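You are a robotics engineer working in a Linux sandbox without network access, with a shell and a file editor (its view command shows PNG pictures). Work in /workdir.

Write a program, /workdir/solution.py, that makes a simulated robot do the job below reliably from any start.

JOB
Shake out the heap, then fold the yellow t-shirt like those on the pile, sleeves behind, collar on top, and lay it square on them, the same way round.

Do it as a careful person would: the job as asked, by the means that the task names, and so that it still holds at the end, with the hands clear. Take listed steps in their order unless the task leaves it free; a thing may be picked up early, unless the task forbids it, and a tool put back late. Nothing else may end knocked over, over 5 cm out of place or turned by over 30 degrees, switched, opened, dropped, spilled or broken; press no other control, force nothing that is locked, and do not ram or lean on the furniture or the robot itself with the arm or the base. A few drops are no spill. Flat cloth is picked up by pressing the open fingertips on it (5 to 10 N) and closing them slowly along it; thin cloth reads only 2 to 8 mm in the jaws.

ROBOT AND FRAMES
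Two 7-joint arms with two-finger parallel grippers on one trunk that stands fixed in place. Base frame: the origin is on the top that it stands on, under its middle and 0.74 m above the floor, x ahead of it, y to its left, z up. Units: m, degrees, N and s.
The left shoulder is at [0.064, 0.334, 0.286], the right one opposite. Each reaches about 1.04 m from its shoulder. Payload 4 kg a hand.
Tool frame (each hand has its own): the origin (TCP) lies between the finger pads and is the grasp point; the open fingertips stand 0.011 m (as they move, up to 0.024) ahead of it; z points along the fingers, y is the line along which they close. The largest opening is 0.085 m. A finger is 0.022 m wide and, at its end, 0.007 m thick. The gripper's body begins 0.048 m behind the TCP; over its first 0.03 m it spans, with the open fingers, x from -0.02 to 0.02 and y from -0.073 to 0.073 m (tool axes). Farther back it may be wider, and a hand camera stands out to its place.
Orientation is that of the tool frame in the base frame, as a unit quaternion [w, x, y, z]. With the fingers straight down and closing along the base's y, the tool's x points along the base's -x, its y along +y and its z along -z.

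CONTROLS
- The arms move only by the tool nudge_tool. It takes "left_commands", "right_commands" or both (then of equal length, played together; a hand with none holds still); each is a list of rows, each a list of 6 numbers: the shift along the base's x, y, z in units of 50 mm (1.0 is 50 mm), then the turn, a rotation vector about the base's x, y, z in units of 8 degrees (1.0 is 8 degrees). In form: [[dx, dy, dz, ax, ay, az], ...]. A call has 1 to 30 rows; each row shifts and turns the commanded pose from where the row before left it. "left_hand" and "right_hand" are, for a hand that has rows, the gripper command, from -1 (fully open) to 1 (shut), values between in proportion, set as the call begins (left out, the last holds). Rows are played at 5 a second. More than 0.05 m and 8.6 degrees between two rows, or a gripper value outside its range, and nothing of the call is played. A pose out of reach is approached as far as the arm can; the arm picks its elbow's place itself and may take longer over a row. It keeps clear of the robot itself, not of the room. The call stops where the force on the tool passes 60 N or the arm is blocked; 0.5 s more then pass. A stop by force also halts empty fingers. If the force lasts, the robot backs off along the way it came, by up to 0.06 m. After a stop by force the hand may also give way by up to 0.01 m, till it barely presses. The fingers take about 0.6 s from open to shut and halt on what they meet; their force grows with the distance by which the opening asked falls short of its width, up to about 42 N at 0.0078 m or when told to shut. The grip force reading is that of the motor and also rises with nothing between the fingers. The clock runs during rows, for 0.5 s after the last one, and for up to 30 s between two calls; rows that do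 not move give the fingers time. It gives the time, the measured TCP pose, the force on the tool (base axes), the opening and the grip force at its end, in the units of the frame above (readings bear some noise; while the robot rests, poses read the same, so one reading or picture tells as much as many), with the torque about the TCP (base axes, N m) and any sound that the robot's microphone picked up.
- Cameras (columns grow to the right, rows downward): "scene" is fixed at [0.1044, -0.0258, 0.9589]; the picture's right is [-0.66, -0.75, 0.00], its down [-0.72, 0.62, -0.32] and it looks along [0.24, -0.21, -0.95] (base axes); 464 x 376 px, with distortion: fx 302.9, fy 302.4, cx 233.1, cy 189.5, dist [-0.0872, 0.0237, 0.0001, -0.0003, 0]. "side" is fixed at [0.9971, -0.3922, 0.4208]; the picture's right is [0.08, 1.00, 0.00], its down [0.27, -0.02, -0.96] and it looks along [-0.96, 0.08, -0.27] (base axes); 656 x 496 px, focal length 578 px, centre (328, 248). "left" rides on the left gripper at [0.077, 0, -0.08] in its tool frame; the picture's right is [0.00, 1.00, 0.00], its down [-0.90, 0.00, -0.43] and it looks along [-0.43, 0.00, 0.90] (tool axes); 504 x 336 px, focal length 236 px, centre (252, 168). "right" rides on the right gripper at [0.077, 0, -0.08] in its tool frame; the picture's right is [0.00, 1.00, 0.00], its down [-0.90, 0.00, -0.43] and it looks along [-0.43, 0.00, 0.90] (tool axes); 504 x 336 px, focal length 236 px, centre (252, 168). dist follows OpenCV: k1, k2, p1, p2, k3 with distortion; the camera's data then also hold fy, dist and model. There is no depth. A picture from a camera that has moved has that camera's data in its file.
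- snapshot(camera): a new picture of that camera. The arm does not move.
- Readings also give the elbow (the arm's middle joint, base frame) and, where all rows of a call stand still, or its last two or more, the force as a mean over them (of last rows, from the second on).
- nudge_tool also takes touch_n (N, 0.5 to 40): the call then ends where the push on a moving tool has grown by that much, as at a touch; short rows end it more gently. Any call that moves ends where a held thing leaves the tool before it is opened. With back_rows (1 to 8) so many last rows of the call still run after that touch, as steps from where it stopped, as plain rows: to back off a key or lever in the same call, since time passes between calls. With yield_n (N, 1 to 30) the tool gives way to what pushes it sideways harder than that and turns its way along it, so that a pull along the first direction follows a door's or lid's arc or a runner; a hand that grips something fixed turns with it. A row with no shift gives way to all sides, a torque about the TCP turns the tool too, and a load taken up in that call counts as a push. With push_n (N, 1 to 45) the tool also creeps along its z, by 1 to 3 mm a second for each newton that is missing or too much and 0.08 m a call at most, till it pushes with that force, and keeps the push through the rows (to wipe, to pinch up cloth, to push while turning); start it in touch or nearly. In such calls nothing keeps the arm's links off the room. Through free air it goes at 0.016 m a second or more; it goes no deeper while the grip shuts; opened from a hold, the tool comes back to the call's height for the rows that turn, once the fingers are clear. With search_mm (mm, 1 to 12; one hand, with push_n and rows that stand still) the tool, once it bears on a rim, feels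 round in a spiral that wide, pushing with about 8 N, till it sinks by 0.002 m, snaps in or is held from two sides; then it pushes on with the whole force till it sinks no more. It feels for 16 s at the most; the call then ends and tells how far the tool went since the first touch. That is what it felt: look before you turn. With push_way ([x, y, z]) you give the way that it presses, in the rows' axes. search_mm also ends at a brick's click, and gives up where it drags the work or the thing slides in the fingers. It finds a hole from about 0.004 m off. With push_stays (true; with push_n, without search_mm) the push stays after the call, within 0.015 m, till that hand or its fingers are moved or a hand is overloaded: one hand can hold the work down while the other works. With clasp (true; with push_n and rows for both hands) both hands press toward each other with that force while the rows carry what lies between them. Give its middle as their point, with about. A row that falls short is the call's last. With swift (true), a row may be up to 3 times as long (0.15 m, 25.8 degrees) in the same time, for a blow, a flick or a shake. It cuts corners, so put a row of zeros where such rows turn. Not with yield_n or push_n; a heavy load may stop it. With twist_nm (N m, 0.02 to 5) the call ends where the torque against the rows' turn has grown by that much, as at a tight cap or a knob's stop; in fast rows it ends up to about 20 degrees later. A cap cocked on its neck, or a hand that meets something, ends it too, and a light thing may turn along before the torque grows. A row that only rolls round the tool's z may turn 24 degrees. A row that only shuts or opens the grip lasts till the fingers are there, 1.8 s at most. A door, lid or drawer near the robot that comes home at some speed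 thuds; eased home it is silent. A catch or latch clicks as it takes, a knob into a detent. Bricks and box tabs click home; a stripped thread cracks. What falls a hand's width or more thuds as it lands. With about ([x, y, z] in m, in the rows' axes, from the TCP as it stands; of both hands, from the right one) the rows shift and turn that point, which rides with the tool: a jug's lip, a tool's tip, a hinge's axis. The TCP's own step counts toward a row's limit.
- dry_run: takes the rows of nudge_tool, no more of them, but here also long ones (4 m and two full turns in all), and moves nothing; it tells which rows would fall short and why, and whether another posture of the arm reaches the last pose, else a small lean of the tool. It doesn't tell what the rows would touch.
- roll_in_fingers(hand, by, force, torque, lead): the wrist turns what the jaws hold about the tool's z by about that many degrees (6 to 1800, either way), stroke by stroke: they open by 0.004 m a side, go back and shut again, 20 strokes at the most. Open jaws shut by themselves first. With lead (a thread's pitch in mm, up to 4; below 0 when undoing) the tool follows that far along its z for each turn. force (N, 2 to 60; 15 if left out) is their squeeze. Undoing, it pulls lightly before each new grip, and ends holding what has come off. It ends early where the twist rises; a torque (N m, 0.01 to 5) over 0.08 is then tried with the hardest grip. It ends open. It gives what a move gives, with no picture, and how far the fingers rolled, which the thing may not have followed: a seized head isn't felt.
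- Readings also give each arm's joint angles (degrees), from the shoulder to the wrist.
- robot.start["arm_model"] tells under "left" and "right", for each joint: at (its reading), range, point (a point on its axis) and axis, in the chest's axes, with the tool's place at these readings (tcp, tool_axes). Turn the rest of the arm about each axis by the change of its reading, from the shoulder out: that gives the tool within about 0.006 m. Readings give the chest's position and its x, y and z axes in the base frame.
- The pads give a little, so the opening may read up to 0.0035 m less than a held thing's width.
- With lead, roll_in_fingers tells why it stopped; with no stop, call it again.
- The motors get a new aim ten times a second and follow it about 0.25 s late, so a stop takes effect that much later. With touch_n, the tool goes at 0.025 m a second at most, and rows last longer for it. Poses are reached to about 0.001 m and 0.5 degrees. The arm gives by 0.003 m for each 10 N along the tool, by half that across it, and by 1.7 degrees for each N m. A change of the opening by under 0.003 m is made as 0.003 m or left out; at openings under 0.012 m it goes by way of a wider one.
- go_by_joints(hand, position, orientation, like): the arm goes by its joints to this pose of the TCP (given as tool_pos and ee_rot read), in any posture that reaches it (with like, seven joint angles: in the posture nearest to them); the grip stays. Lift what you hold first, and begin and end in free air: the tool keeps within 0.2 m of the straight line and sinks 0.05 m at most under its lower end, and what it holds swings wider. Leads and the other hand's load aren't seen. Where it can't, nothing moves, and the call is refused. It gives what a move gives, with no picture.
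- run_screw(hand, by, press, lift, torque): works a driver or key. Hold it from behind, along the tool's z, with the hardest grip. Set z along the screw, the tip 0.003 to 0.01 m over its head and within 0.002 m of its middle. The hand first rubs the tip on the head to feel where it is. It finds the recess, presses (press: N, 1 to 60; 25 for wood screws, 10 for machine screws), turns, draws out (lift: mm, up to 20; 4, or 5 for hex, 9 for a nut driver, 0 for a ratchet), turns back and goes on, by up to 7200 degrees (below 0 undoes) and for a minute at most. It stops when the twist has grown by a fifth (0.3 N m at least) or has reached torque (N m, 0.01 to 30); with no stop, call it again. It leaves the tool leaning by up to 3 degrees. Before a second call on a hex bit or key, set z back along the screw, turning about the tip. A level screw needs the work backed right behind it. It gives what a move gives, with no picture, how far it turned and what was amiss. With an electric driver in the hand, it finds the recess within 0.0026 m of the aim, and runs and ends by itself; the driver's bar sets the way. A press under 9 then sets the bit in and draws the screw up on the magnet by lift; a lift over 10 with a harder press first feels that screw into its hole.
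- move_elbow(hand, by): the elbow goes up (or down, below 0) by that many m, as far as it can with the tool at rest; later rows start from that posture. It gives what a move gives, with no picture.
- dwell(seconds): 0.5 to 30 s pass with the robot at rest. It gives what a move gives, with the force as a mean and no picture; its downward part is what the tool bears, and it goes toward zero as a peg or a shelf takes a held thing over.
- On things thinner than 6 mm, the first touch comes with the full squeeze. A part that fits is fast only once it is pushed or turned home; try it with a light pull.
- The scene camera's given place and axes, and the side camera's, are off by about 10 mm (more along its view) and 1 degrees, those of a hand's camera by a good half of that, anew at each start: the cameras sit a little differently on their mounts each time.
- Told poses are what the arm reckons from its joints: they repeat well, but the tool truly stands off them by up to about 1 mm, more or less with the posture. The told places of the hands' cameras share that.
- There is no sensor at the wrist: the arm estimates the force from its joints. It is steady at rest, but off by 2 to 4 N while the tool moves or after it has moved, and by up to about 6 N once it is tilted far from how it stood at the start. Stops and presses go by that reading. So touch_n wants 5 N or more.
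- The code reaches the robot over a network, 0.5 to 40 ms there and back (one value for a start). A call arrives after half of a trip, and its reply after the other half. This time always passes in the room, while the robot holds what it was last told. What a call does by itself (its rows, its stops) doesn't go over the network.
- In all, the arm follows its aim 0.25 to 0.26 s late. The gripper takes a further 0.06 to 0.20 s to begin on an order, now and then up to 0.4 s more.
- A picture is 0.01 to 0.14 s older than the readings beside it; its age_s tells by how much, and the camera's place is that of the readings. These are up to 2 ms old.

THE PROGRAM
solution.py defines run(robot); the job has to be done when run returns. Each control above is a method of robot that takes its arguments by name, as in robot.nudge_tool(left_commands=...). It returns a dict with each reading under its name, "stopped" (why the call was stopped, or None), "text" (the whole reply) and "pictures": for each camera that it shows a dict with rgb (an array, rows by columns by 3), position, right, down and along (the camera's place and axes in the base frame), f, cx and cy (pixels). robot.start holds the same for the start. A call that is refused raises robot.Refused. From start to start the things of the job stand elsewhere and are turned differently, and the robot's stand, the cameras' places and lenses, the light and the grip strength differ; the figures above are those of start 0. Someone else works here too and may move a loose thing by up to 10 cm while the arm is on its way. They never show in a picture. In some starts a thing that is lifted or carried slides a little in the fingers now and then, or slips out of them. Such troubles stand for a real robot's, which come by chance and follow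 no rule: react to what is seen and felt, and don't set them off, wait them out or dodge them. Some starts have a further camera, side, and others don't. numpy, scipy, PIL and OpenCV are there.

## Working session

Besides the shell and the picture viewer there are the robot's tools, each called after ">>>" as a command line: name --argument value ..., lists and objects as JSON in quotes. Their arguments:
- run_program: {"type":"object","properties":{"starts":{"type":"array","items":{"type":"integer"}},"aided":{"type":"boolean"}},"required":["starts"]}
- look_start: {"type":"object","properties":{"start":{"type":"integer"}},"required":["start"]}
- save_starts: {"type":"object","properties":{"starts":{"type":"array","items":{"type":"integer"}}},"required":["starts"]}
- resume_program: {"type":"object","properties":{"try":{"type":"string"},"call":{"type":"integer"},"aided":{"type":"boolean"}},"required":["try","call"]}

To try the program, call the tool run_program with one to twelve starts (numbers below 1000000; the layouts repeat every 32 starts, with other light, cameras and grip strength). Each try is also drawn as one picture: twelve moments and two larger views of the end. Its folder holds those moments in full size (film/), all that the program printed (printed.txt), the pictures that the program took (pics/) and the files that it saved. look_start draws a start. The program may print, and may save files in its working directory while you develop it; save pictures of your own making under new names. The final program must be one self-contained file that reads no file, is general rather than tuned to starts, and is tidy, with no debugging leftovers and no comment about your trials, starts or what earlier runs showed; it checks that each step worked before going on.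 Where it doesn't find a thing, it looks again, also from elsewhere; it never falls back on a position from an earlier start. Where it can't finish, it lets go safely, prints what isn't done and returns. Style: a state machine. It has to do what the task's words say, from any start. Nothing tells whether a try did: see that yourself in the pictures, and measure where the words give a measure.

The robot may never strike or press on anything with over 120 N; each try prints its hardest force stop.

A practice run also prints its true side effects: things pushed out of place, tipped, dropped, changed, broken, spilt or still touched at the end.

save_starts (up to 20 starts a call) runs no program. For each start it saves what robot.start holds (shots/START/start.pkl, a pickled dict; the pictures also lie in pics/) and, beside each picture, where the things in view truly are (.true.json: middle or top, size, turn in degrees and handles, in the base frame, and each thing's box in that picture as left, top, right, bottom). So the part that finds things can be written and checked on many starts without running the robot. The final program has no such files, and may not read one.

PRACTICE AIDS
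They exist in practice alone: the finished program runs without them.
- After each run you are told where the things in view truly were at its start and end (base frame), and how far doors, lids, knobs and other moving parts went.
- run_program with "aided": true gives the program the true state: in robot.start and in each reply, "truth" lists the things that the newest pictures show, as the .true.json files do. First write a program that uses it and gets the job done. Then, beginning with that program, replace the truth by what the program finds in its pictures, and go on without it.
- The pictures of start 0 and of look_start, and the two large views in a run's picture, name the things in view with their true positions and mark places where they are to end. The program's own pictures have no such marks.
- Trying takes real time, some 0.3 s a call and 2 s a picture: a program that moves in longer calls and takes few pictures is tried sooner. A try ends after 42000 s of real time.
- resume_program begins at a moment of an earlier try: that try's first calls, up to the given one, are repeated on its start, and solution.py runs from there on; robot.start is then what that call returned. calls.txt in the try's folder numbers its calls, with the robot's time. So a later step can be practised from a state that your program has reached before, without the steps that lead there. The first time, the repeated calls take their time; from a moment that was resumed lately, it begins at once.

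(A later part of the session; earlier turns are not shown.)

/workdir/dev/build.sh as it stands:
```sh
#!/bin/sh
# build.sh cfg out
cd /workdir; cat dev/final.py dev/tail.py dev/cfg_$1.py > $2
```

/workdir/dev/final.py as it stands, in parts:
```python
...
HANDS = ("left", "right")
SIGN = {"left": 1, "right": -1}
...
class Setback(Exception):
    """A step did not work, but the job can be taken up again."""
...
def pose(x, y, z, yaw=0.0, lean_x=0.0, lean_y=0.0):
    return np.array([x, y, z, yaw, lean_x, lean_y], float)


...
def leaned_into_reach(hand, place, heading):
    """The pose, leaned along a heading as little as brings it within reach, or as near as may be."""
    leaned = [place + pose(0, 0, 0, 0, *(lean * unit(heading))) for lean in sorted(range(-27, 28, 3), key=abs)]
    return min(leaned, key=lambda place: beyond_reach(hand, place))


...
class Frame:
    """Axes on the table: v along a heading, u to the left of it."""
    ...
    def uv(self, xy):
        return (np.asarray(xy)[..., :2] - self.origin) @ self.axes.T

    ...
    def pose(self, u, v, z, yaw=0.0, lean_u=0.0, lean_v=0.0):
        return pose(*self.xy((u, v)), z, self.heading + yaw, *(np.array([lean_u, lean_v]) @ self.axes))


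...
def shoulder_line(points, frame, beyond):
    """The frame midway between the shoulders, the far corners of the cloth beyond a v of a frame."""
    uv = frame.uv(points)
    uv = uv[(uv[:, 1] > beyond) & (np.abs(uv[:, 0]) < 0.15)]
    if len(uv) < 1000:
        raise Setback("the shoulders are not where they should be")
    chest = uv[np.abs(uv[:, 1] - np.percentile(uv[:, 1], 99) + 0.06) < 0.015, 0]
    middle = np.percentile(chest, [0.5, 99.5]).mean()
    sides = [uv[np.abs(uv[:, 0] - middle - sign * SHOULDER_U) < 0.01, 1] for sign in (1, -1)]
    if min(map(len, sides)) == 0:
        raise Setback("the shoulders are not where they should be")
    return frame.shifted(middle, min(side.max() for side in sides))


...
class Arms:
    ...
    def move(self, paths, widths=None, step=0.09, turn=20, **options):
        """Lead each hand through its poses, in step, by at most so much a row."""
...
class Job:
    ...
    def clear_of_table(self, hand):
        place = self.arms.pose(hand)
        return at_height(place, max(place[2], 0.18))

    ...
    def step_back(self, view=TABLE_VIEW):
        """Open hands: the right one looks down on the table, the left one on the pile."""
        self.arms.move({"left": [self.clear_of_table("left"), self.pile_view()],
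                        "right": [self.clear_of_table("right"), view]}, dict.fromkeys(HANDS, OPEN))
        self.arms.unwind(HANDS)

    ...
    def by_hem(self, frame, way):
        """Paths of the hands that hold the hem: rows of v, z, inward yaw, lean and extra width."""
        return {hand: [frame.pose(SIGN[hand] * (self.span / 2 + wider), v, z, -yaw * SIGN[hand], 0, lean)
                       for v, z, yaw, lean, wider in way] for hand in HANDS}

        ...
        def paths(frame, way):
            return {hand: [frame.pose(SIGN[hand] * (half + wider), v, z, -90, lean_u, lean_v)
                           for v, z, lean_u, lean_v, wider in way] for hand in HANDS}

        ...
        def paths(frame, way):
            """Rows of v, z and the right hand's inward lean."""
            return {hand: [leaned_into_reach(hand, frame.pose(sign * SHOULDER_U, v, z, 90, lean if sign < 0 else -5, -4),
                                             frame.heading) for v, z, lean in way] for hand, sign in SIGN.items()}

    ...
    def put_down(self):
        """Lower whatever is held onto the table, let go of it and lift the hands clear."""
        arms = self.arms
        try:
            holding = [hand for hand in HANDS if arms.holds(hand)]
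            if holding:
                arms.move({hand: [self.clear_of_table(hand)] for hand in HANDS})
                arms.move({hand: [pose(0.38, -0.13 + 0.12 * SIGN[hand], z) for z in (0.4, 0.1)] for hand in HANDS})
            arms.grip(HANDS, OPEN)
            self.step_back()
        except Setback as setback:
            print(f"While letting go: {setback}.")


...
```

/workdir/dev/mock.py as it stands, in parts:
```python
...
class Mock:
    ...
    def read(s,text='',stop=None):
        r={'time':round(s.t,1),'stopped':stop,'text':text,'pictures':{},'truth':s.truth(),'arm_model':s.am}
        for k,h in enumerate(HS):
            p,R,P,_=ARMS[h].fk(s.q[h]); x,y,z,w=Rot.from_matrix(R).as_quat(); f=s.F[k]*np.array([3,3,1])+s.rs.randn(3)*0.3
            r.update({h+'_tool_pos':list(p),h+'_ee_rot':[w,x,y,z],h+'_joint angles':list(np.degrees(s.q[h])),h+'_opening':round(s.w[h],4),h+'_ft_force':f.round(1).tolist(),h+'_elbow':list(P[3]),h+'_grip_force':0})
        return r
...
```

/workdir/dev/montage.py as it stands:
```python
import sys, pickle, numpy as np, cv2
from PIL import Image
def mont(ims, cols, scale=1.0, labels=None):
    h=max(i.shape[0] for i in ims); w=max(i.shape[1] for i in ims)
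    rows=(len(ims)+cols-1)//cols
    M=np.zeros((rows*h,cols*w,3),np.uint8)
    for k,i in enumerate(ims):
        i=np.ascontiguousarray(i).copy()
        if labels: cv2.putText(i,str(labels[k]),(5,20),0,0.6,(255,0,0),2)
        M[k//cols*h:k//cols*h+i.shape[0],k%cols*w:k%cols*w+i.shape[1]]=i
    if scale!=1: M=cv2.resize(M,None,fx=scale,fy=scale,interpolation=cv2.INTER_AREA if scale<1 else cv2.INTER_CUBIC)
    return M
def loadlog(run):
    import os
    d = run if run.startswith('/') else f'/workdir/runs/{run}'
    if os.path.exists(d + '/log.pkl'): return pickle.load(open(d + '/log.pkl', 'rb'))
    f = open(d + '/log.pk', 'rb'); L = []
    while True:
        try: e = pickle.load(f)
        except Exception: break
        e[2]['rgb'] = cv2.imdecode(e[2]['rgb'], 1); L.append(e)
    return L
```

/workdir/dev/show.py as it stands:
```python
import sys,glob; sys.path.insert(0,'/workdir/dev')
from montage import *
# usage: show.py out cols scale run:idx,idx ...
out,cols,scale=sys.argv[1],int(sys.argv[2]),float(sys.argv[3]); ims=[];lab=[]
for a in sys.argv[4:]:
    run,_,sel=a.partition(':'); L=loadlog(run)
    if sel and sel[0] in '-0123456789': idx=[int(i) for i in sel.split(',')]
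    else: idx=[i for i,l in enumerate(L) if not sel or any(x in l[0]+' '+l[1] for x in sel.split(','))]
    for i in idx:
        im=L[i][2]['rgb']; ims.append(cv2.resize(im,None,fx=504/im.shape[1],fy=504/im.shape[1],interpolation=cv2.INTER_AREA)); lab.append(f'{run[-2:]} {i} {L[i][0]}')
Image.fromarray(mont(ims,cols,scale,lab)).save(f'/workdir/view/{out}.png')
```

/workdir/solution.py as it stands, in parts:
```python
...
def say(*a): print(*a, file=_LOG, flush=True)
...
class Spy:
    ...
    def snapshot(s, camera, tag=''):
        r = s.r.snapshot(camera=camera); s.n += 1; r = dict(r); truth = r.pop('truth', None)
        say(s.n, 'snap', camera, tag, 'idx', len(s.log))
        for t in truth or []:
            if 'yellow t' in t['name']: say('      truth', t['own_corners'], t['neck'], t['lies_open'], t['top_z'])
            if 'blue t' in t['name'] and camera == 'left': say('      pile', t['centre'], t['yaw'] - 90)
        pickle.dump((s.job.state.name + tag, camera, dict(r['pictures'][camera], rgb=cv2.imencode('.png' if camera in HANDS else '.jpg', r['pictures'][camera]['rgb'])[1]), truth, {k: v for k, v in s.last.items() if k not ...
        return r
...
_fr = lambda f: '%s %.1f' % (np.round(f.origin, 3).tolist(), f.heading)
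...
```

```bash
cd /workdir; python3 - <<'E'
s=open('dev/final.py').read()
a='''            if holding:
                arms.move({hand: [self.clear_of_table(hand)] for hand in HANDS})
                arms.move({hand: [pose(0.38, -0.13 + 0.12 * SIGN[hand], z) for z in (0.4, 0.1)] for hand in HANDS})
'''
b='''            if holding:
                sides = {hand: 0.12 if len(holding) == 2 else 0 if hand in holding else 0.3 for hand in HANDS}
                arms.move({hand: [self.clear_of_table(hand)] + [pose(0.38, -0.13 + sides[hand] * SIGN[hand], z)
                                                                for z in (0.45, 0.1 if hand in holding else 0.3)]
                           for hand in HANDS})
'''
assert a in s; open('dev/final.py','w').write(s.replace(a,b))
E
sh dev/build.sh mock mock/p.py; cd mock; (RESUME=1 PILE="(0.373,0.204,-6)" DO="job.step_back(); job.see_pile()" true; RESUME=1 PILE="(0.373,0.204,-6)" DO="job.pile=Pile(Frame((0.373,0.204),-6),np.array([0.212,0.24]))" timeout 560 python3 ../dev/mock.py /workdir/mock/p.py 1 h3_TAKE_HEM.pkl m1 > o1.txt 2>&1 &
RESUME=1 PILE="(0.276,0.348,10)" DO="job.pile=Pile(Frame((0.276,0.348),10),np.array([0.212,0.24]))" timeout 560 python3 ../dev/mock.py /workdir/mock/p.py 1 h3_TAKE_HEM.pkl m2 > o2.txt 2>&1; wait); cat o1.txt o2.txt
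```

```text
Traceback (most recent call last):
  File "/workdir/mock/p.py", line 1181, in run
    job.run()
    ~~~~~~~^^
  File "/workdir/mock/p.py", line 577, in run
    self.step()
    ~~~~~~~~~^^
  File "/workdir/mock/p.py", line 1169, in step
    super().step()
    ~~~~~~~~~~~~^^
  File "/workdir/mock/p.py", line 585, in step
    self.state = getattr(self, self.state.name.lower())()
                 ~~~~~~~~~~~~~~~~~~~~~~~~~~~~~~~~~~~~~~^^
  File "/workdir/mock/p.py", line 1004, in fold_half
    shoulders = self.shoulder_frame(body)
  File "/workdir/mock/p.py", line 1016, in shoulder_frame
    return shoulder_line(np.vstack([Shirt(self.arms.look(hand), 0.006).points for hand in HANDS]), body, 0.3)
  File "/workdir/mock/p.py", line 1145, in g
    r = f(*a, **k); say('   >', name, show(r, *a)); return r
  File "/workdir/mock/p.py", line 280, in shoulder_line
    middle = np.percentile(chest, [0.5, 99.5]).mean()
             ~~~~~~~~~~~~~^^^^^^^^^^^^^^^^^^^^
IndexError: index -1 is out of bounds for axis 0 with size 0

m1 sim 160 real 26 x -0.066 0.157 (-.122 .122) y -0.452 -0.228 (.1075) z 0.001 0.184 neck [ 0.142 -0.327  0.001]
[(114.9, 'OWNBASE right'), (115.6, 'OWNBASE right'), (116.9, 'OWNBASE right'), (119.2, 'OWNBASE right')]
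INSPECT: the shirt does not lie square on the pile.
halted at RECOVER
m2 sim 185 real 57 x -0.114 0.080 (-.122 .122) y -0.124 0.114 (.1075) z 0.021 0.069 neck [-0.056  0.001  0.042]
[(116.9, 'OWNBASE right'), (119.2, 'OWNBASE right')]
```

```bash
cd /workdir; grep -n "STATE\|>\|#" runs/m1/log.txt | cut -c1-220 | tail -40; python3 dev/show.py a 4 0.9 m1:DRAPE,FOLD m2:FOLD_HALF,STACK,INSPECT
```

```text
3:STATE TAKE_HEM t 100.9 face_up False span 0.44763749740626946 grabs 6
7:   > corner (array([0.536, 0.02 ]), 'near', array([0.54 , 0.035]), 45)
8:   > corner (array([ 0.535, -0.315]), 'near', array([ 0.54 , -0.315]), -45)
17:   > corner (array([0.554, 0.016]), 'near', array([0.536, 0.02 ]), 45)
18:   > corner (array([ 0.549, -0.317]), 'near', array([ 0.535, -0.315]), -45)
34:STATE DRAPE t 111.4 face_up False span 0.294695652173913 grabs 6
38:      # OWNBASE right
42:      # OWNBASE right
46:      # OWNBASE right
50:      # OWNBASE right
63:   > rectangle ('[0.374, 0.198] -6.2', array([0.221, 0.251]))
66:   > body_frame ('[0.131, -0.114] -4.5', [(-170, 174), (-170, 170), (-168, 170), (-169, 170), (-167, 168), (-170, 172), (-198, 200), (-219, 218), (-121, -18)], 'print', 0)
67:   > cuff [0.216 0.345]
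68:   > cuff [0.215 0.346]
69:STATE FOLD_LEFT t 124.2 face_up False span 0.294695652173913 grabs 6
70:   > body_frame ('[0.131, -0.114] -4.5', [(-170, 174), (-170, 170), (-168, 170), (-169, 170), (-167, 168), (-170, 172), (-198, 200), (-219, 218), (-121, -18)], 'print', 0)
71:   > cuff [0.216 0.345]
101:   > body_frame ('[0.13, -0.144] -3.5', [(-127, 125), (-128, 128), (-131, 129), (-130, 130), (-129, 127), (-133, 126), (-160, 125), (-179, 126), (-68, -28)], 'print', 0)
102:STATE FOLD_RIGHT t 137.6 face_up False span 0.294695652173913 grabs 6
103:   > body_frame ('[0.13, -0.144] -3.6', [(-127, 125), (-128, 128), (-130, 129), (-130, 130), (-128, 127), (-133, 126), (-160, 125), (-179, 127), (-68, -28)], 'print', 0)
104:   > cuff [0.175 0.343]
134:   > body_frame ('[0.136, -0.127] -3.9', [(-95, 95), (-100, 98), (-100, 101), (-101, 99), (-102, 100), (-102, 97), (-101, 97), (-100, 100)], 'print', 0)
135:STATE FOLD_HALF t 151.4 face_up False span 0.294695652173913 grabs 6
136:   > body_frame ('[0.136, -0.127] -3.9', [(-95, 95), (-100, 98), (-100, 101), (-101, 99), (-102, 100), (-102, 97), (-101, 97), (-100, 100)], 'print', 0)
175:    r = f(*a, **k); say('   >', name, show(r, *a)); return r
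185:    ...<5 lines>...
193:    ...<2 lines>...
```

View /workdir/view/a.png

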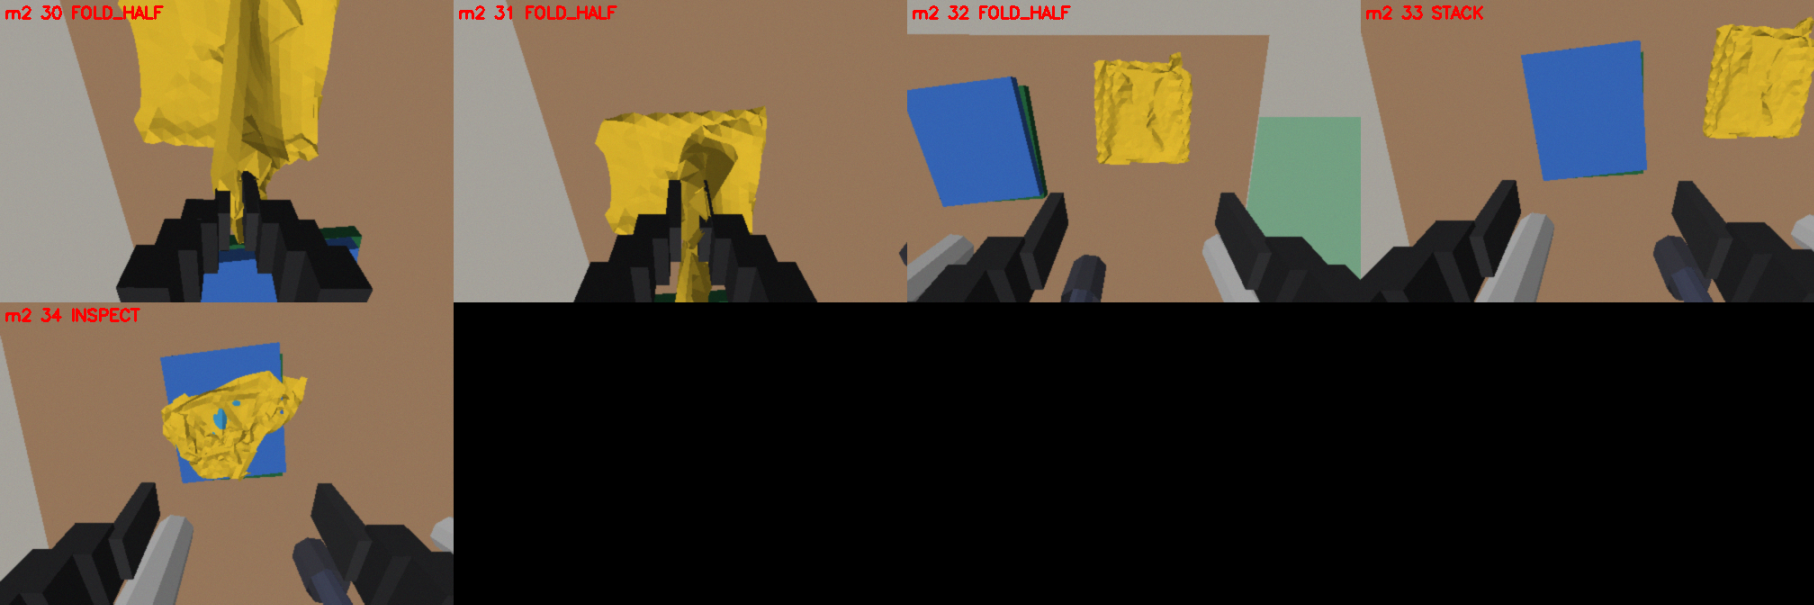

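```bash
cd /workdir; rm -f runs/m*/log.pkl; python3 - <<'E'
s=open('dev/final.py').read()
a='''    uv = uv[(uv[:, 1] > beyond) & (np.abs(uv[:, 0]) < 0.15)]
    if len(uv) < 1000:
        raise Setback("the shoulders are not where they should be")
    chest = uv[np.abs(uv[:, 1] - np.percentile(uv[:, 1], 99) + 0.06) < 0.015, 0]
'''
b='''    uv = uv[np.abs(uv[:, 0]) < 0.15]
    if np.sum(uv[:, 1] > beyond) < 1000:
        raise Setback("the shoulders are not where they should be")
    chest = uv[np.abs(uv[:, 1] - np.percentile(uv[:, 1], 99.5) + 0.06) < 0.015, 0]
'''
assert a in s; open('dev/final.py','w').write(s.replace(a,b))
E
cat > dev/cfg_reach.py <<'E'
WATCH = lambda state, k: False
HALT = lambda job: True
def SETUP(job):
    arms = job.arms; job.span = 0.306
    def go(paths, widths=None, **k):
        try: arms.move(paths, widths, **k)
        except Setback as e: say('SETBACK', e)
        say('   ERR', {h: (arms.pose(h) - p[-1]).round(3).tolist() for h, p in paths.items()})
    job.step_back()
    for frame in [Frame((0.1, -0.098), 0), Frame((0.1, -0.11), 0), Frame((0.115, -0.116), -6), Frame((0.085, -0.098), 0)]:
        say('FRAME', _fr(frame))
        go(job.by_hem(frame, [(0.39, 0.45, 90, 35, 0), (0.3, 0.26, 100, 0, 0), (0.12, 0.2, 120, -15, 0), (0.04, 0.16, 135, -25, 0), (0.035, 0.018, 135, -33, -0.003)]), dict.fromkeys(HANDS, 0.024))
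        go(job.by_hem(frame, [(0.025, 0.024, 135, -33, 0.008), (0.005, 0.02, 135, -36, 0.026)]), step=0.06)
        arms.robot.snapshot('side', 'a')
        go(job.by_hem(frame, [(0.005, 0.1, 135, -36, 0.026)]))
        job.step_back()
        go({'left': [frame.pose(0.2, 0.1, 0.22, 0, 0, -15), frame.pose(0.171, 0.028, 0.07, 0, 0, -15), frame.pose(0.171, 0.028, 0.008, 0, 0, -15)], 'right': [frame.pose(0.15, 0.37, 0.3)]}, dict.fromkeys(HANDS, 0.036))
        go({'left': [frame.pose(0.141, 0.028, 0.04, 0, 7, -15), frame.pose(0.055, 0.028, 0.018, 0, 35, -15), frame.pose(0.025, 0.028, 0.032, 0, 35, -15), frame.pose(0.025, 0.028, 0.12, 0, 35, -15)]}, step=0.04, turn=8)
        job.step_back()
        go({'left': [frame.pose(0.2, 0.1, 0.22, 0, 0, -15), frame.pose(-0.171, 0.028, 0.13, 0, 0, -27), frame.pose(-0.171, 0.028, 0.008, 0, 0, -27)], 'right': [frame.pose(-0.15, 0.37, 0.3), frame.pose(-0.25, 0.36, 0.13)]}, dict.fromkeys(HANDS, 0.036))
        arms.robot.snapshot('side', 'b')
        go({'left': [frame.pose(-0.141, 0.028, 0.04, 0, -7, -24), frame.pose(-0.055, 0.028, 0.018, 0, -35, -12), frame.pose(-0.025, 0.028, 0.12, 0, -35, -12)]}, step=0.04, turn=8)
        job.step_back()
        start = leaned_into_reach('right', frame.pose(-0.082, 0.006, 0, -90, -12), frame.heading + 90); lean = frame.axes[0] @ start[4:]
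        go({h: [frame.pose(SIGN[h] * 0.082, v, z, -90, lean, 0) for v, z in ((0.12, 0.25), (0.006, 0.13), (0.006, 0.008))] for h in HANDS}, dict.fromkeys(HANDS, 0.04))
        arms.robot.snapshot('side', 'c')
        go({h: [frame.pose(SIGN[h] * 0.086, v, z, -90, lean, 0) for v, z in ((0.02, 0.165), (0.06, 0.165))] for h in HANDS}, step=0.045, turn=8)
        job.step_back()
E
sh dev/build.sh reach solution.py
```

```text
(no output)
```

>>> run_program --starts '[9]' --aided true

```text
start 9: the program ran to its end; ended at 194 s after 81 calls; force stops 0; side effects: none; picture: runs/011_start9/film.png
truly, at the start (base frame, m): yellow t-shirt middle [0.306, -0.162, 0.035], its own corners (two of the hem, then the upper outer ends) [[0.387, -0.167, 0.002], [0.311, -0.185, 0.001], [0.289, -0.064, 0.001], [0.367, -0.235, 0.003]], the middle of its top edge [0.215, -0.109, 0.002], 17% lying open; blue plug middle [0.345, -0.614, 0.006], turned 90.0 degrees; red plug middle [0.307, -0.626, 0.006], turned 90.0 degrees; yellow plug middle [0.269, -0.614, 0.006], turned 90.0 degrees; brown plug middle [0.231, -0.626, 0.006], turned 90.0 degrees; green plug middle [0.193, -0.602, 0.006], turned 90.0 degrees
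truly, at the end (base frame, m): yellow t-shirt middle [0.305, -0.161, 0.033], its own corners (two of the hem, then the upper outer ends) [[0.387, -0.167, 0.002], [0.311, -0.185, 0.001], [0.29, -0.064, 0.001], [0.367, -0.235, 0.003]], the middle of its top edge [0.214, -0.11, 0.002], 17% lying open; folded blue t-shirt middle [0.329, 0.34, 0.031], turned 88.0 degrees; folded green t-shirt middle [0.32, 0.339, 0.01], turned 86.0 degrees
halted at SURVEY
```

```bash
cd /workdir; grep -n "FRAME\|ERR\|SETBACK\|#\|REFUSED" runs/011_start9/log.txt | cut -c1-260; python3 dev/show.py a 4 0.95 "011_start9:SURVEYa,SURVEYb,SURVEYc"
```

```text
4:FRAME [0.1, -0.098] 0.0
8:   ERR {'left': [0.0, 0.0, -0.0, -0.11, 0.038, 0.342], 'right': [-0.0, -0.001, -0.001, -0.047, -0.081, -0.253]}
12:   ERR {'left': [0.001, -0.0, 0.0, 0.101, 0.169, -0.252], 'right': [0.005, 0.005, 0.001, 0.102, 0.766, 0.074]}
18:   ERR {'left': [-0.0, 0.0, -0.0, 0.212, 0.342, -0.09], 'right': [0.004, 0.004, -0.063, 0.102, 0.766, 0.074]}
25:   ERR {'left': [0.001, -0.0, 0.001, 0.116, 0.068, 0.1], 'right': [0.0, 0.001, 0.001, -0.229, -0.0, -0.115]}
29:   ERR {'left': [-0.002, 0.001, -0.069, -0.121, -0.024, 0.042]}
36:   ERR {'left': [0.001, -0.001, 0.0, 0.236, -0.072, -0.056], 'right': [-0.0, -0.0, 0.0, -0.115, -0.344, 0.115]}
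42:   ERR {'left': [-0.0, 0.001, -0.001, -0.363, -0.009, 0.041]}
52:   ERR {'left': [0.0, -0.0, 0.025, -0.164, -0.352, -0.231], 'right': [0.0, -0.001, -0.001, 0.328, -0.192, -0.152]}
58:   ERR {'left': [0.0, 0.0, 0.001, 0.328, 0.213, 0.274], 'right': [-0.0, 0.0, 0.0, -0.246, -0.283, 0.022]}
65:FRAME [0.1, -0.11] 0.0
69:   ERR {'left': [0.0, -0.0, -0.0, -0.11, -0.063, 0.297], 'right': [0.001, 0.0, 0.0, -0.001, -0.068, -0.006]}
73:   ERR {'left': [-0.001, 0.0, 0.0, 0.036, -0.162, -0.106], 'right': [0.011, 0.009, 0.002, -0.028, 1.807, -0.18]}
79:   ERR {'left': [0.001, -0.0, 0.0, 0.055, 0.445, -0.256], 'right': [0.011, 0.009, -0.076, -0.028, 1.908, -0.224]}
83:25 REFUSED it found no way there; nothing moved
87:   ERR {'left': [-0.001, -0.001, 0.0, 0.0, -0.174, 0.23], 'right': [-0.005, -0.002, 0.004, -0.688, -0.222, 1.262]}
91:   ERR {'left': [0.001, 0.0, -0.074, -0.121, 0.331, -0.203]}
104:   ERR {'left': [-0.001, -0.0, 0.0, -0.354, -0.295, -0.031], 'right': [-0.0, 0.0, -0.0, -0.229, 0.114, -0.229]}
110:   ERR {'left': [0.001, 0.001, -0.001, 0.363, 0.449, -0.257]}
123:   ERR {'left': [-0.0, -0.0, 0.031, 0.165, -0.133, 0.318], 'right': [0.001, -0.002, -0.0, -0.165, 0.377, -0.11]}
129:   ERR {'left': [0.001, 0.0, 0.001, 0.0, 0.407, -0.269], 'right': [-0.001, 0.002, 0.001, -0.165, -0.112, -0.11]}
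136:FRAME [0.115, -0.116] -6.0
140:   ERR {'left': [0.006, 0.002, 0.143, -0.126, 7.87, -0.746], 'right': [0.013, -0.004, 0.145, -1.397, 9.012, -1.124]}
144:   ERR {'left': [-0.001, 0.0, -0.001, 0.04, 0.121, -0.351], 'right': [0.018, 0.013, 0.004, 0.12, 2.382, -0.101]}
150:   ERR {'left': [0.0, 0.0, 0.0, 0.04, 0.148, 0.276], 'right': [0.017, 0.013, -0.074, 0.12, 2.382, -0.101]}
157:   ERR {'left': [-0.0, 0.0, 0.0, 0.102, 0.043, 0.119], 'right': [-0.013, -0.004, 0.006, 0.613, 0.932, 0.3]}
161:   ERR {'left': [0.001, -0.001, -0.069, 0.07, -0.201, -0.635]}
171:   ERR {'left': [0.002, 0.009, 0.124, -0.131, 0.128, -0.001], 'right': [-0.001, -0.0, -0.0, -0.074, -0.114, 0.006]}
177:   ERR {'left': [0.0, 0.0, 0.0, 0.076, 0.075, -0.087]}
184:   ERR {'left': [0.001, -0.0, 0.001, -0.017, 0.364, 0.016], 'right': [-0.001, 0.0, -0.0, 0.061, 0.051, 0.016]}
190:   ERR {'left': [-0.0, -0.0, 0.0, -0.017, -0.209, -0.033], 'right': [-0.0, -0.0, 0.0, -0.017, -0.201, 0.126]}
197:FRAME [0.085, -0.098] 0.0
201:   ERR {'left': [0.005, 0.003, 0.143, 0.673, 8.099, -0.085], 'right': [0.012, -0.003, 0.145, -1.259, 8.83, 0.153]}
205:   ERR {'left': [0.0, -0.0, -0.001, -0.436, 0.281, -0.04], 'right': [0.014, 0.012, 0.002, -0.028, 1.73, 0.232]}
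211:   ERR {'left': [-0.0, 0.0, 0.001, 0.147, 0.053, -0.052], 'right': [0.014, 0.012, -0.078, -0.028, 1.73, 0.232]}
224:   ERR {'left': [0.001, 0.0, 0.0, 0.231, 0.068, 0.085], 'right': [-0.012, -0.009, 0.004, 0.229, -0.116, 0.458]}
228:   ERR {'left': [-0.001, 0.0, -0.068, -0.242, 0.137, -0.193]}
235:   ERR {'left': [0.001, 0.2, 0.048, 0.0, 12.302, 33.945], 'right': [0.001, 0.318, 0.172, 0.115, -0.0, 0.344]}
241:   ERR {'left': [-0.0, 0.0, -0.0, -0.241, -0.194, 0.178]}
251:   ERR {'left': [0.0, 0.001, 0.045, -0.328, -0.053, -0.392], 'right': [-0.0, 0.0, -0.0, 0.0, 0.0, -0.072]}
257:   ERR {'left': [-0.001, -0.0, 0.0, 0.41, 0.063, 0.422], 'right': [-0.0, 0.0, 0.0, -0.082, -0.257, 0.021]}
```

View /workdir/view/a.png

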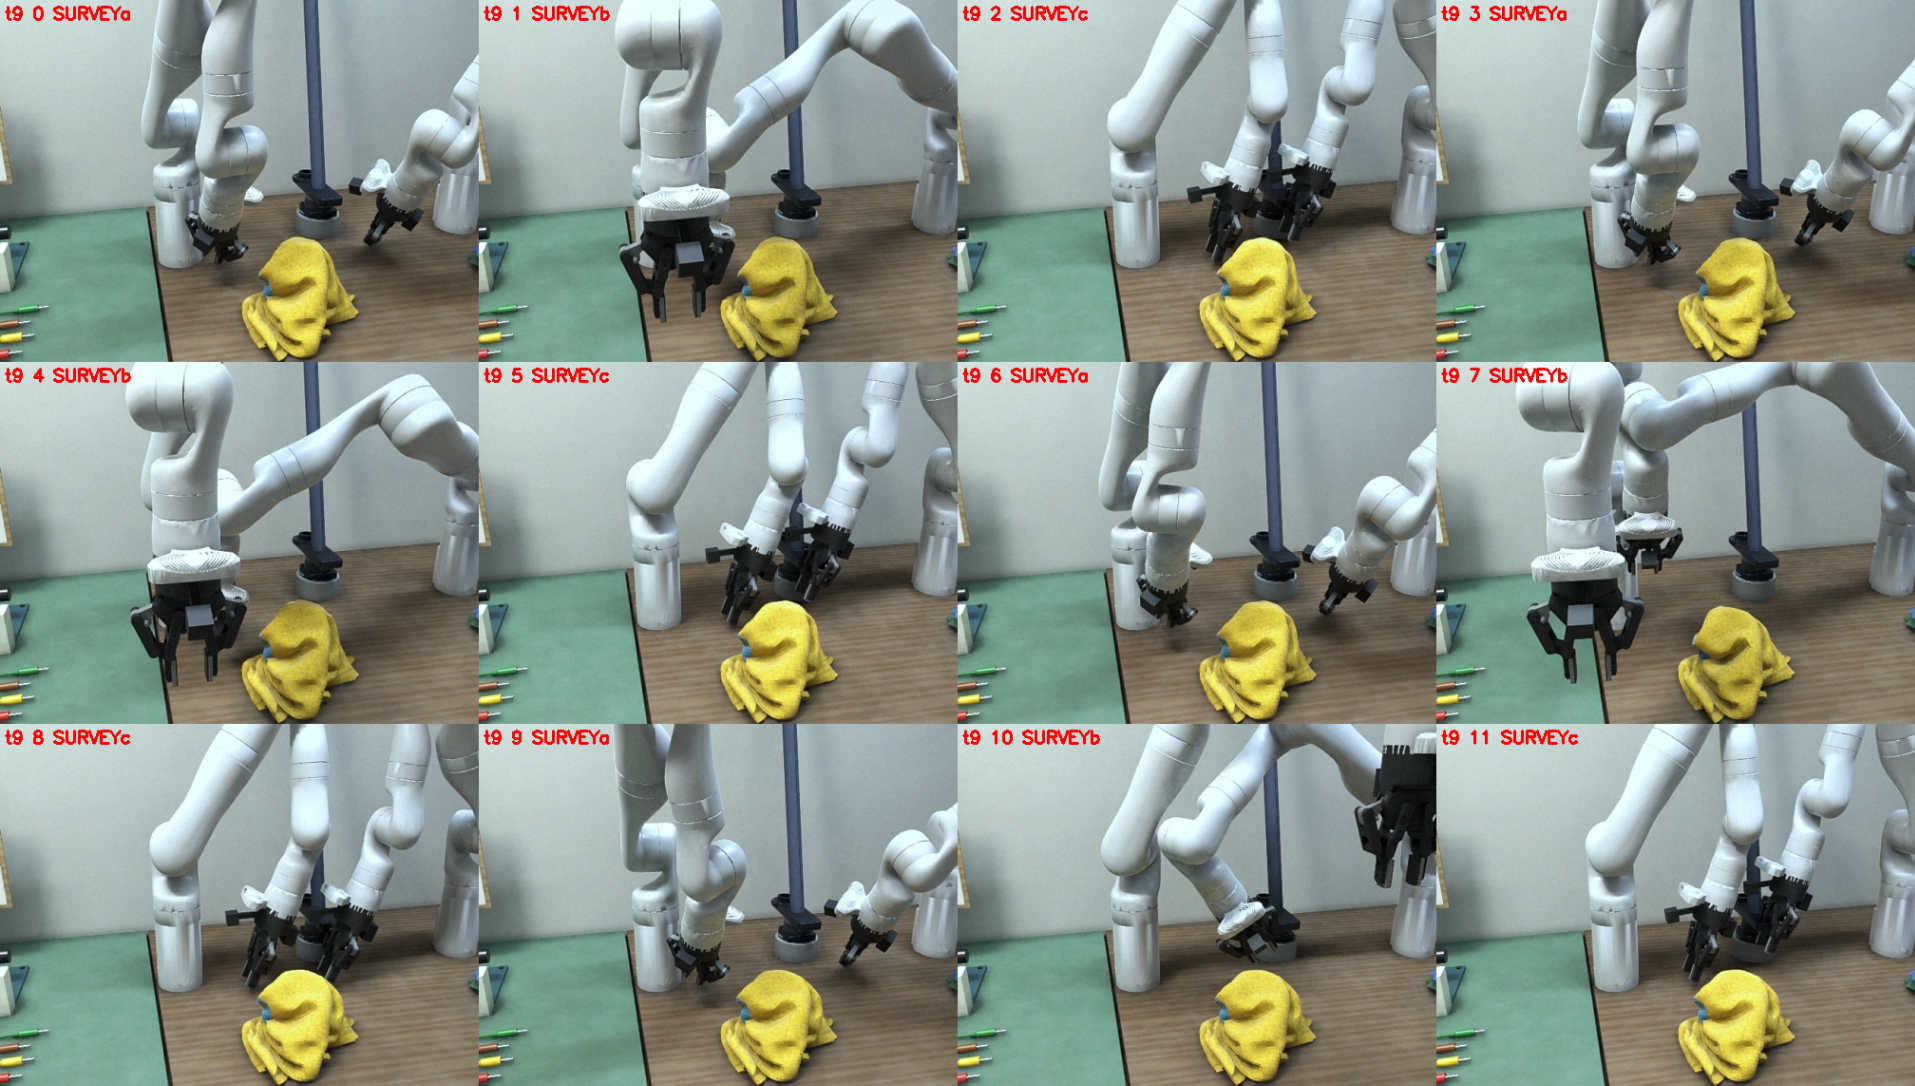

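```bash
cd /workdir; sed -n 1,64p runs/011_start9/log.txt | cut -c1-170; sed -n 136,196p runs/011_start9/log.txt | cut -c1-170
```

```text
1 SURVEY nudge 11 left_hand=-1 right_hand=-1 t 4.4 real 12 stop None
      l [0.319, 0.271, 0.336] [0, 11, 0] 0.0851 [-0.7, -0.4, -1.0] [24, -15, 5, 111, 5, 74, -20] e [-0.04, 0.38, 0.69]
      r [0.38, -0.13, 0.445] [0, 5, 0] 0.0851 [0.4, -2.0, -0.6] [33, 7, -2, 70, 3, 99, -34] e [0.1, -0.31, 0.7]
FRAME [0.1, -0.098] 0.0
2 SURVEY nudge 14 left_hand=0.44 right_hand=0.44 t 8.9 real 23 stop None
      l [0.135, 0.052, 0.018] [-135, -33, 0] 0.0243 [-1.0, 1.3, -2.5] [24, 49, -34, 119, -1, 40, 83] e [0.35, 0.21, 0.57]
      r [0.135, -0.249, 0.017] [135, -33, 0] 0.0237 [-1.6, 1.8, 1.0] [11, 40, -8, 140, -9, 32, 125] e [0.32, -0.28, 0.61]
   ERR {'left': [0.0, 0.0, -0.0, -0.11, 0.038, 0.342], 'right': [-0.0, -0.001, -0.001, -0.047, -0.081, -0.253]}
3 SURVEY nudge 2  t 10.6 real 29 stop None
      l [0.106, 0.081, 0.02] [-135, -36, 0] 0.0243 [-2.1, 3.0, -2.2] [20, 49, -36, 125, -2, 36, 85] e [0.36, 0.23, 0.56]
      r [0.11, -0.272, 0.021] [135, -35, 0] 0.0237 [-1.4, 1.7, 1.3] [8, 41, -7, 144, -8, 30, 129] e [0.33, -0.3, 0.6]
   ERR {'left': [0.001, -0.0, 0.0, 0.101, 0.169, -0.252], 'right': [0.005, 0.005, 0.001, 0.102, 0.766, 0.074]}
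4 snap side a idx 0
      truth [[0.387, -0.167, 0.002], [0.311, -0.185, 0.001], [0.289, -0.064, 0.001], [0.367, -0.235, 0.003]] [0.215, -0.109, 0.002] 0.17 0.128
5 SURVEY nudge 1  t 11.4 real 33 stop None
      l [0.105, 0.081, 0.1] [-135, -36, 0] 0.0243 [-2.2, 1.2, -2.8] [16, 37, -41, 124, -8, 49, 85] e [0.3, 0.27, 0.62]
      r [0.109, -0.273, 0.037] [135, -35, 0] 0.0237 [-1.9, 1.1, 1.0] [7, 37, -8, 144, -7, 34, 127] e [0.31, -0.3, 0.62]
   ERR {'left': [-0.0, 0.0, -0.0, 0.212, 0.342, -0.09], 'right': [0.004, 0.004, -0.063, 0.102, 0.766, 0.074]}
6 SURVEY nudge 10 left_hand=-1 right_hand=-1 t 16.7 real 46 stop None
      l [0.321, 0.27, 0.336] [0, 11, 0] 0.0851 [-0.3, 0.1, 1.6] [-15, -16, -21, 110, -5, 74, -5] e [-0.06, 0.31, 0.69]
      r [0.38, -0.131, 0.444] [0, 5, 0] 0.0851 [2.1, -0.4, 0.8] [48, 6, 16, 71, 1, 99, -32] e [0.09, -0.3, 0.7]
7 SURVEY nudge 6 left_hand=0.15 right_hand=0.15 t 19.7 real 56 stop None
      l [0.129, 0.073, 0.009] [0, -15, 0] 0.0355 [-3.1, 1.6, -1.6] [36, 38, -31, 133, 14, 21, -76] e [0.27, 0.18, 0.62]
      r [0.47, 0.053, 0.301] [0, 0, 0] 0.036 [0.6, -1.1, -0.9] [50, 36, 15, 53, -9, 92, -38] e [0.23, -0.14, 0.63]
   ERR {'left': [0.001, -0.0, 0.001, 0.116, 0.068, 0.1], 'right': [0.0, 0.001, 0.001, -0.229, -0.0, -0.115]}
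8 SURVEY nudge 10  t 22.6 real 67 stop None
      l [0.126, -0.072, 0.051] [0, -15, 35] 0.0355 [-0.1, 1.1, 0.4] [66, 61, -21, 68, 8, 91, -85] e [0.21, -0.0, 0.49]
      r [0.47, 0.053, 0.301] [0, 0, 0] 0.036 [0.7, -1.1, -0.6] [50, 36, 15, 53, -9, 92, -38] e [0.23, -0.14, 0.63]
   ERR {'left': [-0.002, 0.001, -0.069, -0.121, -0.024, 0.042]}
9 SURVEY nudge 7 left_hand=-1 right_hand=-1 t 23.8 real 71 stop None
      l [0.126, -0.072, 0.051] [0, -15, 35] 0.0848 [0.0, 1.1, 0.4] [66, 61, -21, 68, 8, 91, -85] e [0.21, -0.0, 0.49]
      r [0.47, 0.053, 0.301] [0, 0, 0] 0.0851 [0.7, -1.1, -0.8] [50, 36, 15, 53, -9, 92, -38] e [0.23, -0.14, 0.63]
10 SURVEY nudge 11 left_hand=0.15 right_hand=0.15 t 27.2 real 85 stop None
      l [0.129, -0.27, 0.008] [0, -27, 0] 0.036 [-1.4, 0.2, -2.9] [59, 66, -26, 59, -2, 66, -71] e [0.26, 0.0, 0.46]
      r [0.46, -0.348, 0.13] [0, 0, 0] 0.036 [-0.3, 0.2, 1.0] [13, 24, 21, 109, -11, 50, 14] e [0.23, -0.3, 0.67]
   ERR {'left': [0.001, -0.001, 0.0, 0.236, -0.072, -0.056], 'right': [-0.0, -0.0, 0.0, -0.115, -0.344, 0.115]}
11 snap side b idx 1
      truth [[0.387, -0.167, 0.002], [0.311, -0.185, 0.001], [0.289, -0.064, 0.001], [0.367, -0.235, 0.003]] [0.215, -0.109, 0.002] 0.17 0.128
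12 SURVEY nudge 9  t 30.2 real 125 stop None
      l [0.128, -0.122, 0.119] [0, -12, -35] 0.036 [-1.9, 3.2, -2.6] [26, 33, -50, 131, -3, -3, -61] e [0.27, 0.24, 0.64]
      r [0.46, -0.348, 0.13] [0, 0, 0] 0.036 [-0.3, 0.2, 0.9] [13, 24, 21, 109, -11, 50, 14] e [0.23, -0.3, 0.67]
   ERR {'left': [-0.0, 0.001, -0.001, -0.363, -0.009, 0.041]}
13 SURVEY nudge 7 left_hand=-1 right_hand=-1 t 33.6 real 145 stop None
      l [0.32, 0.269, 0.336] [0, 11, 0] 0.0851 [-1.8, -0.4, 0.2] [-32, -18, -32, 109, -10, 76, 2] e [-0.06, 0.26, 0.69]
      r [0.38, -0.129, 0.445] [0, 5, 0] 0.0851 [0.7, -0.4, 0.6] [42, 6, 8, 70, 2, 99, -33] e [0.1, -0.3, 0.7]
14 SURVEY joints 0  t 35.9 real 151 stop None
      l [0.319, 0.269, 0.337] [0, 11, 0] 0.0851 [-1.5, 0.7, 1.3] [1, -15, -11, 110, 0, 74, -12] e [-0.05, 0.34, 0.69]
      r [0.38, -0.129, 0.445] [0, 5, 0] 0.0851 [0.7, -0.5, 0.4] [42, 6, 9, 70, 2, 99, -33] e [0.1, -0.3, 0.7]
15 SURVEY nudge 9 left_hand=0.059 right_hand=0.059 t 39.9 real 166 stop None
      l [0.106, -0.016, 0.033] [-90, 0, -18] 0.0397 [-2.4, -0.1, -0.9] [74, 27, -5, 143, 11, -8, 0] e [0.12, 0.14, 0.66]
      r [0.106, -0.181, 0.007] [-90, 0, -18] 0.0397 [0.2, -0.6, 1.1] [85, 33, 8, 142, -2, 23, -165] e [0.08, -0.1, 0.64]
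   ERR {'left': [0.0, -0.0, 0.025, -0.164, -0.352, -0.231], 'right': [0.0, -0.001, -0.001, 0.328, -0.192, -0.152]}
16 snap side c idx 2
      truth [[0.387, -0.167, 0.002], [0.311, -0.185, 0.001], [0.289, -0.064, 0.001], [0.367, -0.235, 0.003]] [0.215, -0.109, 0.002] 0.17 0.124
17 SURVEY nudge 5  t 41.5 real 173 stop None
      l [0.16, -0.012, 0.166] [-90, 0, -18] 0.0397 [-2.1, -0.8, 0.7] [39, 7, -30, 129, -6, 29, 25] e [0.1, 0.31, 0.7]
      r [0.16, -0.184, 0.165] [-90, 0, -18] 0.0397 [-0.3, -1.4, 0.7] [90, 6, 24, 129, 5, 62, -159] e [0.07, -0.28, 0.7]
   ERR {'left': [0.0, 0.0, 0.001, 0.328, 0.213, 0.274], 'right': [-0.0, 0.0, 0.0, -0.246, -0.283, 0.022]}
18 SURVEY nudge 6 left_hand=-1 right_hand=-1 t 45.4 real 185 stop None
      l [0.319, 0.271, 0.336] [0, 11, 0] 0.0851 [-1.1, 0.8, -2.2] [9, -15, -6, 110, 2, 74, -15] e [-0.05, 0.35, 0.69]
      r [0.379, -0.129, 0.444] [0, 5, 0] 0.0851 [1.1, -0.5, 0.0] [60, 6, 30, 71, -1, 99, -30] e [0.09, -0.29, 0.7]
19 SURVEY joints 0  t 47.4 real 189 stop None
      l [0.319, 0.271, 0.336] [0, 11, 0] 0.0851 [-1.1, 0.8, -2.1] [9, -15, -6, 110, 2, 74, -14] e [-0.05, 0.35, 0.69]
      r [0.379, -0.129, 0.443] [0, 5, 0] 0.0851 [0.9, -1.3, -0.1] [35, 6, 1, 71, 3, 99, -34] e [0.1, -0.31, 0.7]
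FRAME [0.115, -0.116] -6.0
42 SURVEY nudge 14 left_hand=0.44 right_hand=0.44 t 107.2 real 445 stop None
      l [0.172, 0.031, 0.161] [-141, -25, 3] 0.0243 [-1.3, 0.9, -2.4] [17, 33, -50, 107, 4, 64, 74] e [0.28, 0.27, 0.64]
      r [0.147, -0.273, 0.163] [128, -24, 2] 0.024 [-0.6, 0.3, 0.5] [20, 3, 10, 137, -8, 64, 122] e [0.08, -0.33, 0.71]
   ERR {'left': [0.006, 0.002, 0.143, -0.126, 7.87, -0.746], 'right': [0.013, -0.004, 0.145, -1.397, 9.012, -1.124]}
43 SURVEY nudge 4  t 109.2 real 450 stop None
      l [0.138, 0.062, 0.019] [-141, -36, 3] 0.0243 [-4.3, 3.0, -2.8] [18, 54, -43, 116, 10, 46, 78] e [0.39, 0.23, 0.53]
      r [0.119, -0.281, 0.024] [129, -33, 4] 0.024 [-2.2, 0.5, 1.1] [12, 38, 7, 145, -20, 32, 145] e [0.32, -0.28, 0.62]
   ERR {'left': [-0.001, 0.0, -0.001, 0.04, 0.121, -0.351], 'right': [0.018, 0.013, 0.004, 0.12, 2.382, -0.101]}
44 snap side a idx 6
      truth [[0.387, -0.167, 0.002], [0.311, -0.185, 0.001], [0.289, -0.064, 0.001], [0.367, -0.235, 0.003]] [0.215, -0.109, 0.002] 0.17 0.122
45 SURVEY nudge 1  t 110.1 real 455 stop None
      l [0.139, 0.062, 0.1] [-141, -36, 4] 0.0243 [-3.5, 2.0, -3.4] [14, 45, -50, 113, 5, 58, 77] e [0.35, 0.27, 0.59]
      r [0.118, -0.282, 0.026] [129, -33, 4] 0.024 [-3.0, 1.0, 0.8] [12, 38, 7, 145, -20, 32, 144] e [0.31, -0.28, 0.62]
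   ERR {'left': [0.0, 0.0, 0.0, 0.04, 0.148, 0.276], 'right': [0.017, 0.013, -0.074, 0.12, 2.382, -0.101]}
46 SURVEY nudge 10 left_hand=-1 right_hand=-1 t 111.3 real 459 stop None
      l [0.139, 0.062, 0.14] [-141, -36, 4] 0.0851 [-0.9, 2.5, -2.3] [12, 40, -53, 112, 2, 63, 77] e [0.32, 0.28, 0.61]
      r [0.132, -0.278, 0.025] [129, -33, 3] 0.0787 [18.6, 18.8, -10.8] [13, 38, 8, 143, -20, 34, 142] e [0.31, -0.28, 0.62]
47 SURVEY nudge 10 left_hand=0.15 right_hand=0.15 t 115.6 real 470 stop None
      l [0.161, 0.052, 0.008] [-6, -15, 2] 0.0355 [-1.4, 0.8, 0.1] [81, 39, 33, 127, -49, 42, -2] e [0.11, 0.07, 0.61]
      r [0.485, -0.009, 0.306] [-5, 1, 0] 0.036 [0.6, -0.2, 0.2] [64, 37, 56, 63, -30, 93, -22] e [0.18, -0.1, 0.62]
   ERR {'left': [-0.0, 0.0, 0.0, 0.102, 0.043, 0.119], 'right': [-0.013, -0.004, 0.006, 0.613, 0.932, 0.3]}
48 SURVEY nudge 10  t 120.2 real 499 stop None
      l [0.146, -0.095, 0.051] [-6, -11, 36] 0.0355 [-1.5, 1.4, -1.8] [72, 63, -12, 60, 5, 95, -76] e [0.18, -0.02, 0.48]
      r [0.486, -0.009, 0.305] [-5, 1, 0] 0.036 [0.6, -0.3, 0.2] [64, 37, 56, 63, -30, 93, -22] e [0.18, -0.1, 0.62]
   ERR {'left': [0.001, -0.001, -0.069, 0.07, -0.201, -0.635]}
49 SURVEY nudge 7 left_hand=-1 right_hand=-1 t 121.4 real 522 stop None
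      l [0.146, -0.094, 0.051] [-6, -11, 36] 0.0848 [-0.6, 2.7, -0.1] [72, 63, -11, 60, 6, 95, -76] e [0.18, -0.02, 0.48]
      r [0.486, -0.009, 0.305] [-5, 1, 0] 0.0851 [0.5, -0.1, 0.2] [64, 37, 56, 63, -30, 93, -22] e [0.18, -0.1, 0.62]
50 SURVEY elbow 0  t 123.3 real 528 stop None
      l [0.146, -0.094, 0.051] [-6, -11, 36] 0.0848 [-0.6, 2.8, -0.1] [72, 63, -11, 60, 6, 95, -76] e [0.18, -0.02, 0.48]
      r [0.486, -0.009, 0.306] [-6, 1, 0] 0.0851 [0.4, -0.6, -0.6] [48, 31, 22, 62, -11, 88, -35] e [0.21, -0.17, 0.64]
51 SURVEY nudge 11 left_hand=0.15 right_hand=0.15 t 126.3 real 542 stop None
      l [0.127, -0.28, 0.132] [-6, -27, 3] 0.0365 [-2.2, 1.8, 0.1] [65, 60, -18, 46, -10, 86, -68] e [0.22, 0.0, 0.5]
      r [0.446, -0.403, 0.13] [-6, 0, 0] 0.0355 [0.5, 0.9, 1.5] [10, 24, 28, 111, -14, 49, 19] e [0.23, -0.31, 0.67]
   ERR {'left': [0.002, 0.009, 0.124, -0.131, 0.128, -0.001], 'right': [-0.001, -0.0, -0.0, -0.074, -0.114, 0.006]}
52 snap side b idx 7
      truth [[0.387, -0.167, 0.002], [0.311, -0.185, 0.001], [0.289, -0.064, 0.001], [0.367, -0.235, 0.003]] [0.214, -0.11, 0.002] 0.17 0.114
53 SURVEY nudge 10  t 129.2 real 577 stop None
      l [0.14, -0.144, 0.12] [-6, -16, -34] 0.0365 [-2.8, 1.2, -1.7] [25, 37, -50, 124, -17, 5, -40] e [0.29, 0.23, 0.63]
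      r [0.446, -0.403, 0.13] [-6, 0, 0] 0.0355 [0.5, 1.0, 1.3] [10, 24, 28, 111, -14, 49, 19] e [0.23, -0.31, 0.67]
   ERR {'left': [0.0, 0.0, 0.0, 0.076, 0.075, -0.087]}
54 SURVEY nudge 7 left_hand=-1 right_hand=-1 t 131.6 real 591 stop None
      l [0.32, 0.27, 0.336] [0, 11, 0] 0.0851 [0.7, 0.1, 0.4] [-19, -16, -24, 110, -6, 74, -4] e [-0.06, 0.3, 0.69]
      r [0.38, -0.13, 0.445] [0, 5, 0] 0.0848 [0.6, -1.3, 1.4] [44, 6, 11, 70, 2, 99, -33] e [0.1, -0.3, 0.7]
55 SURVEY nudge 9 left_hand=0.059 right_hand=0.059 t 136.4 real 606 stop None
      l [0.13, -0.036, 0.009] [-96, -2, -21] 0.04 [-2.5, 1.6, -0.6] [65, 35, -8, 141, 13, -16, 12] e [0.17, 0.12, 0.63]
      r [0.112, -0.198, 0.008] [-96, -2, -21] 0.04 [0.5, -0.5, 0.5] [86, 35, 14, 142, -10, 25, -159] e [0.08, -0.09, 0.63]
   ERR {'left': [0.001, -0.0, 0.001, -0.017, 0.364, 0.016], 'right': [-0.001, 0.0, -0.0, 0.061, 0.051, 0.016]}
56 snap side c idx 8
      truth [[0.387, -0.167, 0.002], [0.311, -0.185, 0.001], [0.29, -0.064, 0.001], [0.367, -0.235, 0.003]] [0.214, -0.11, 0.002] 0.17 0.107
57 SURVEY nudge 5  t 137.9 real 614 stop None
      l [0.183, -0.037, 0.165] [-96, -2, -21] 0.04 [-3.0, -0.2, -0.8] [20, 14, -48, 126, -1, 26, 32] e [0.15, 0.3, 0.7]
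      r [0.165, -0.208, 0.165] [-96, -2, -21] 0.04 [-0.4, 0.1, 0.0] [91, 7, 30, 130, 5, 63, -159] e [0.07, -0.28, 0.7]
   ERR {'left': [-0.0, -0.0, 0.0, -0.017, -0.209, -0.033], 'right': [-0.0, -0.0, 0.0, -0.017, -0.201, 0.126]}
58 SURVEY nudge 6 left_hand=-1 right_hand=-1 t 141.8 real 630 stop None
      l [0.32, 0.27, 0.336] [0, 11, 0] 0.0848 [-3.6, -0.2, 0.4] [-19, -16, -24, 109, -6, 75, -4] e [-0.06, 0.3, 0.69]
      r [0.38, -0.13, 0.444] [0, 5, 0] 0.0851 [1.7, -0.5, -0.3] [60, 6, 30, 71, -1, 99, -30] e [0.09, -0.29, 0.7]
59 SURVEY joints 0  t 143.9 real 638 stop None
      l [0.319, 0.269, 0.335] [0, 11, 0] 0.0848 [-2.6, -0.1, 0.8] [-19, -16, -24, 110, -6, 74, -4] e [-0.06, 0.3, 0.69]
      r [0.38, -0.13, 0.444] [0, 5, 0] 0.0851 [0.6, -0.2, 0.4] [35, 6, 1, 70, 2, 99, -33] e [0.1, -0.31, 0.7]
```

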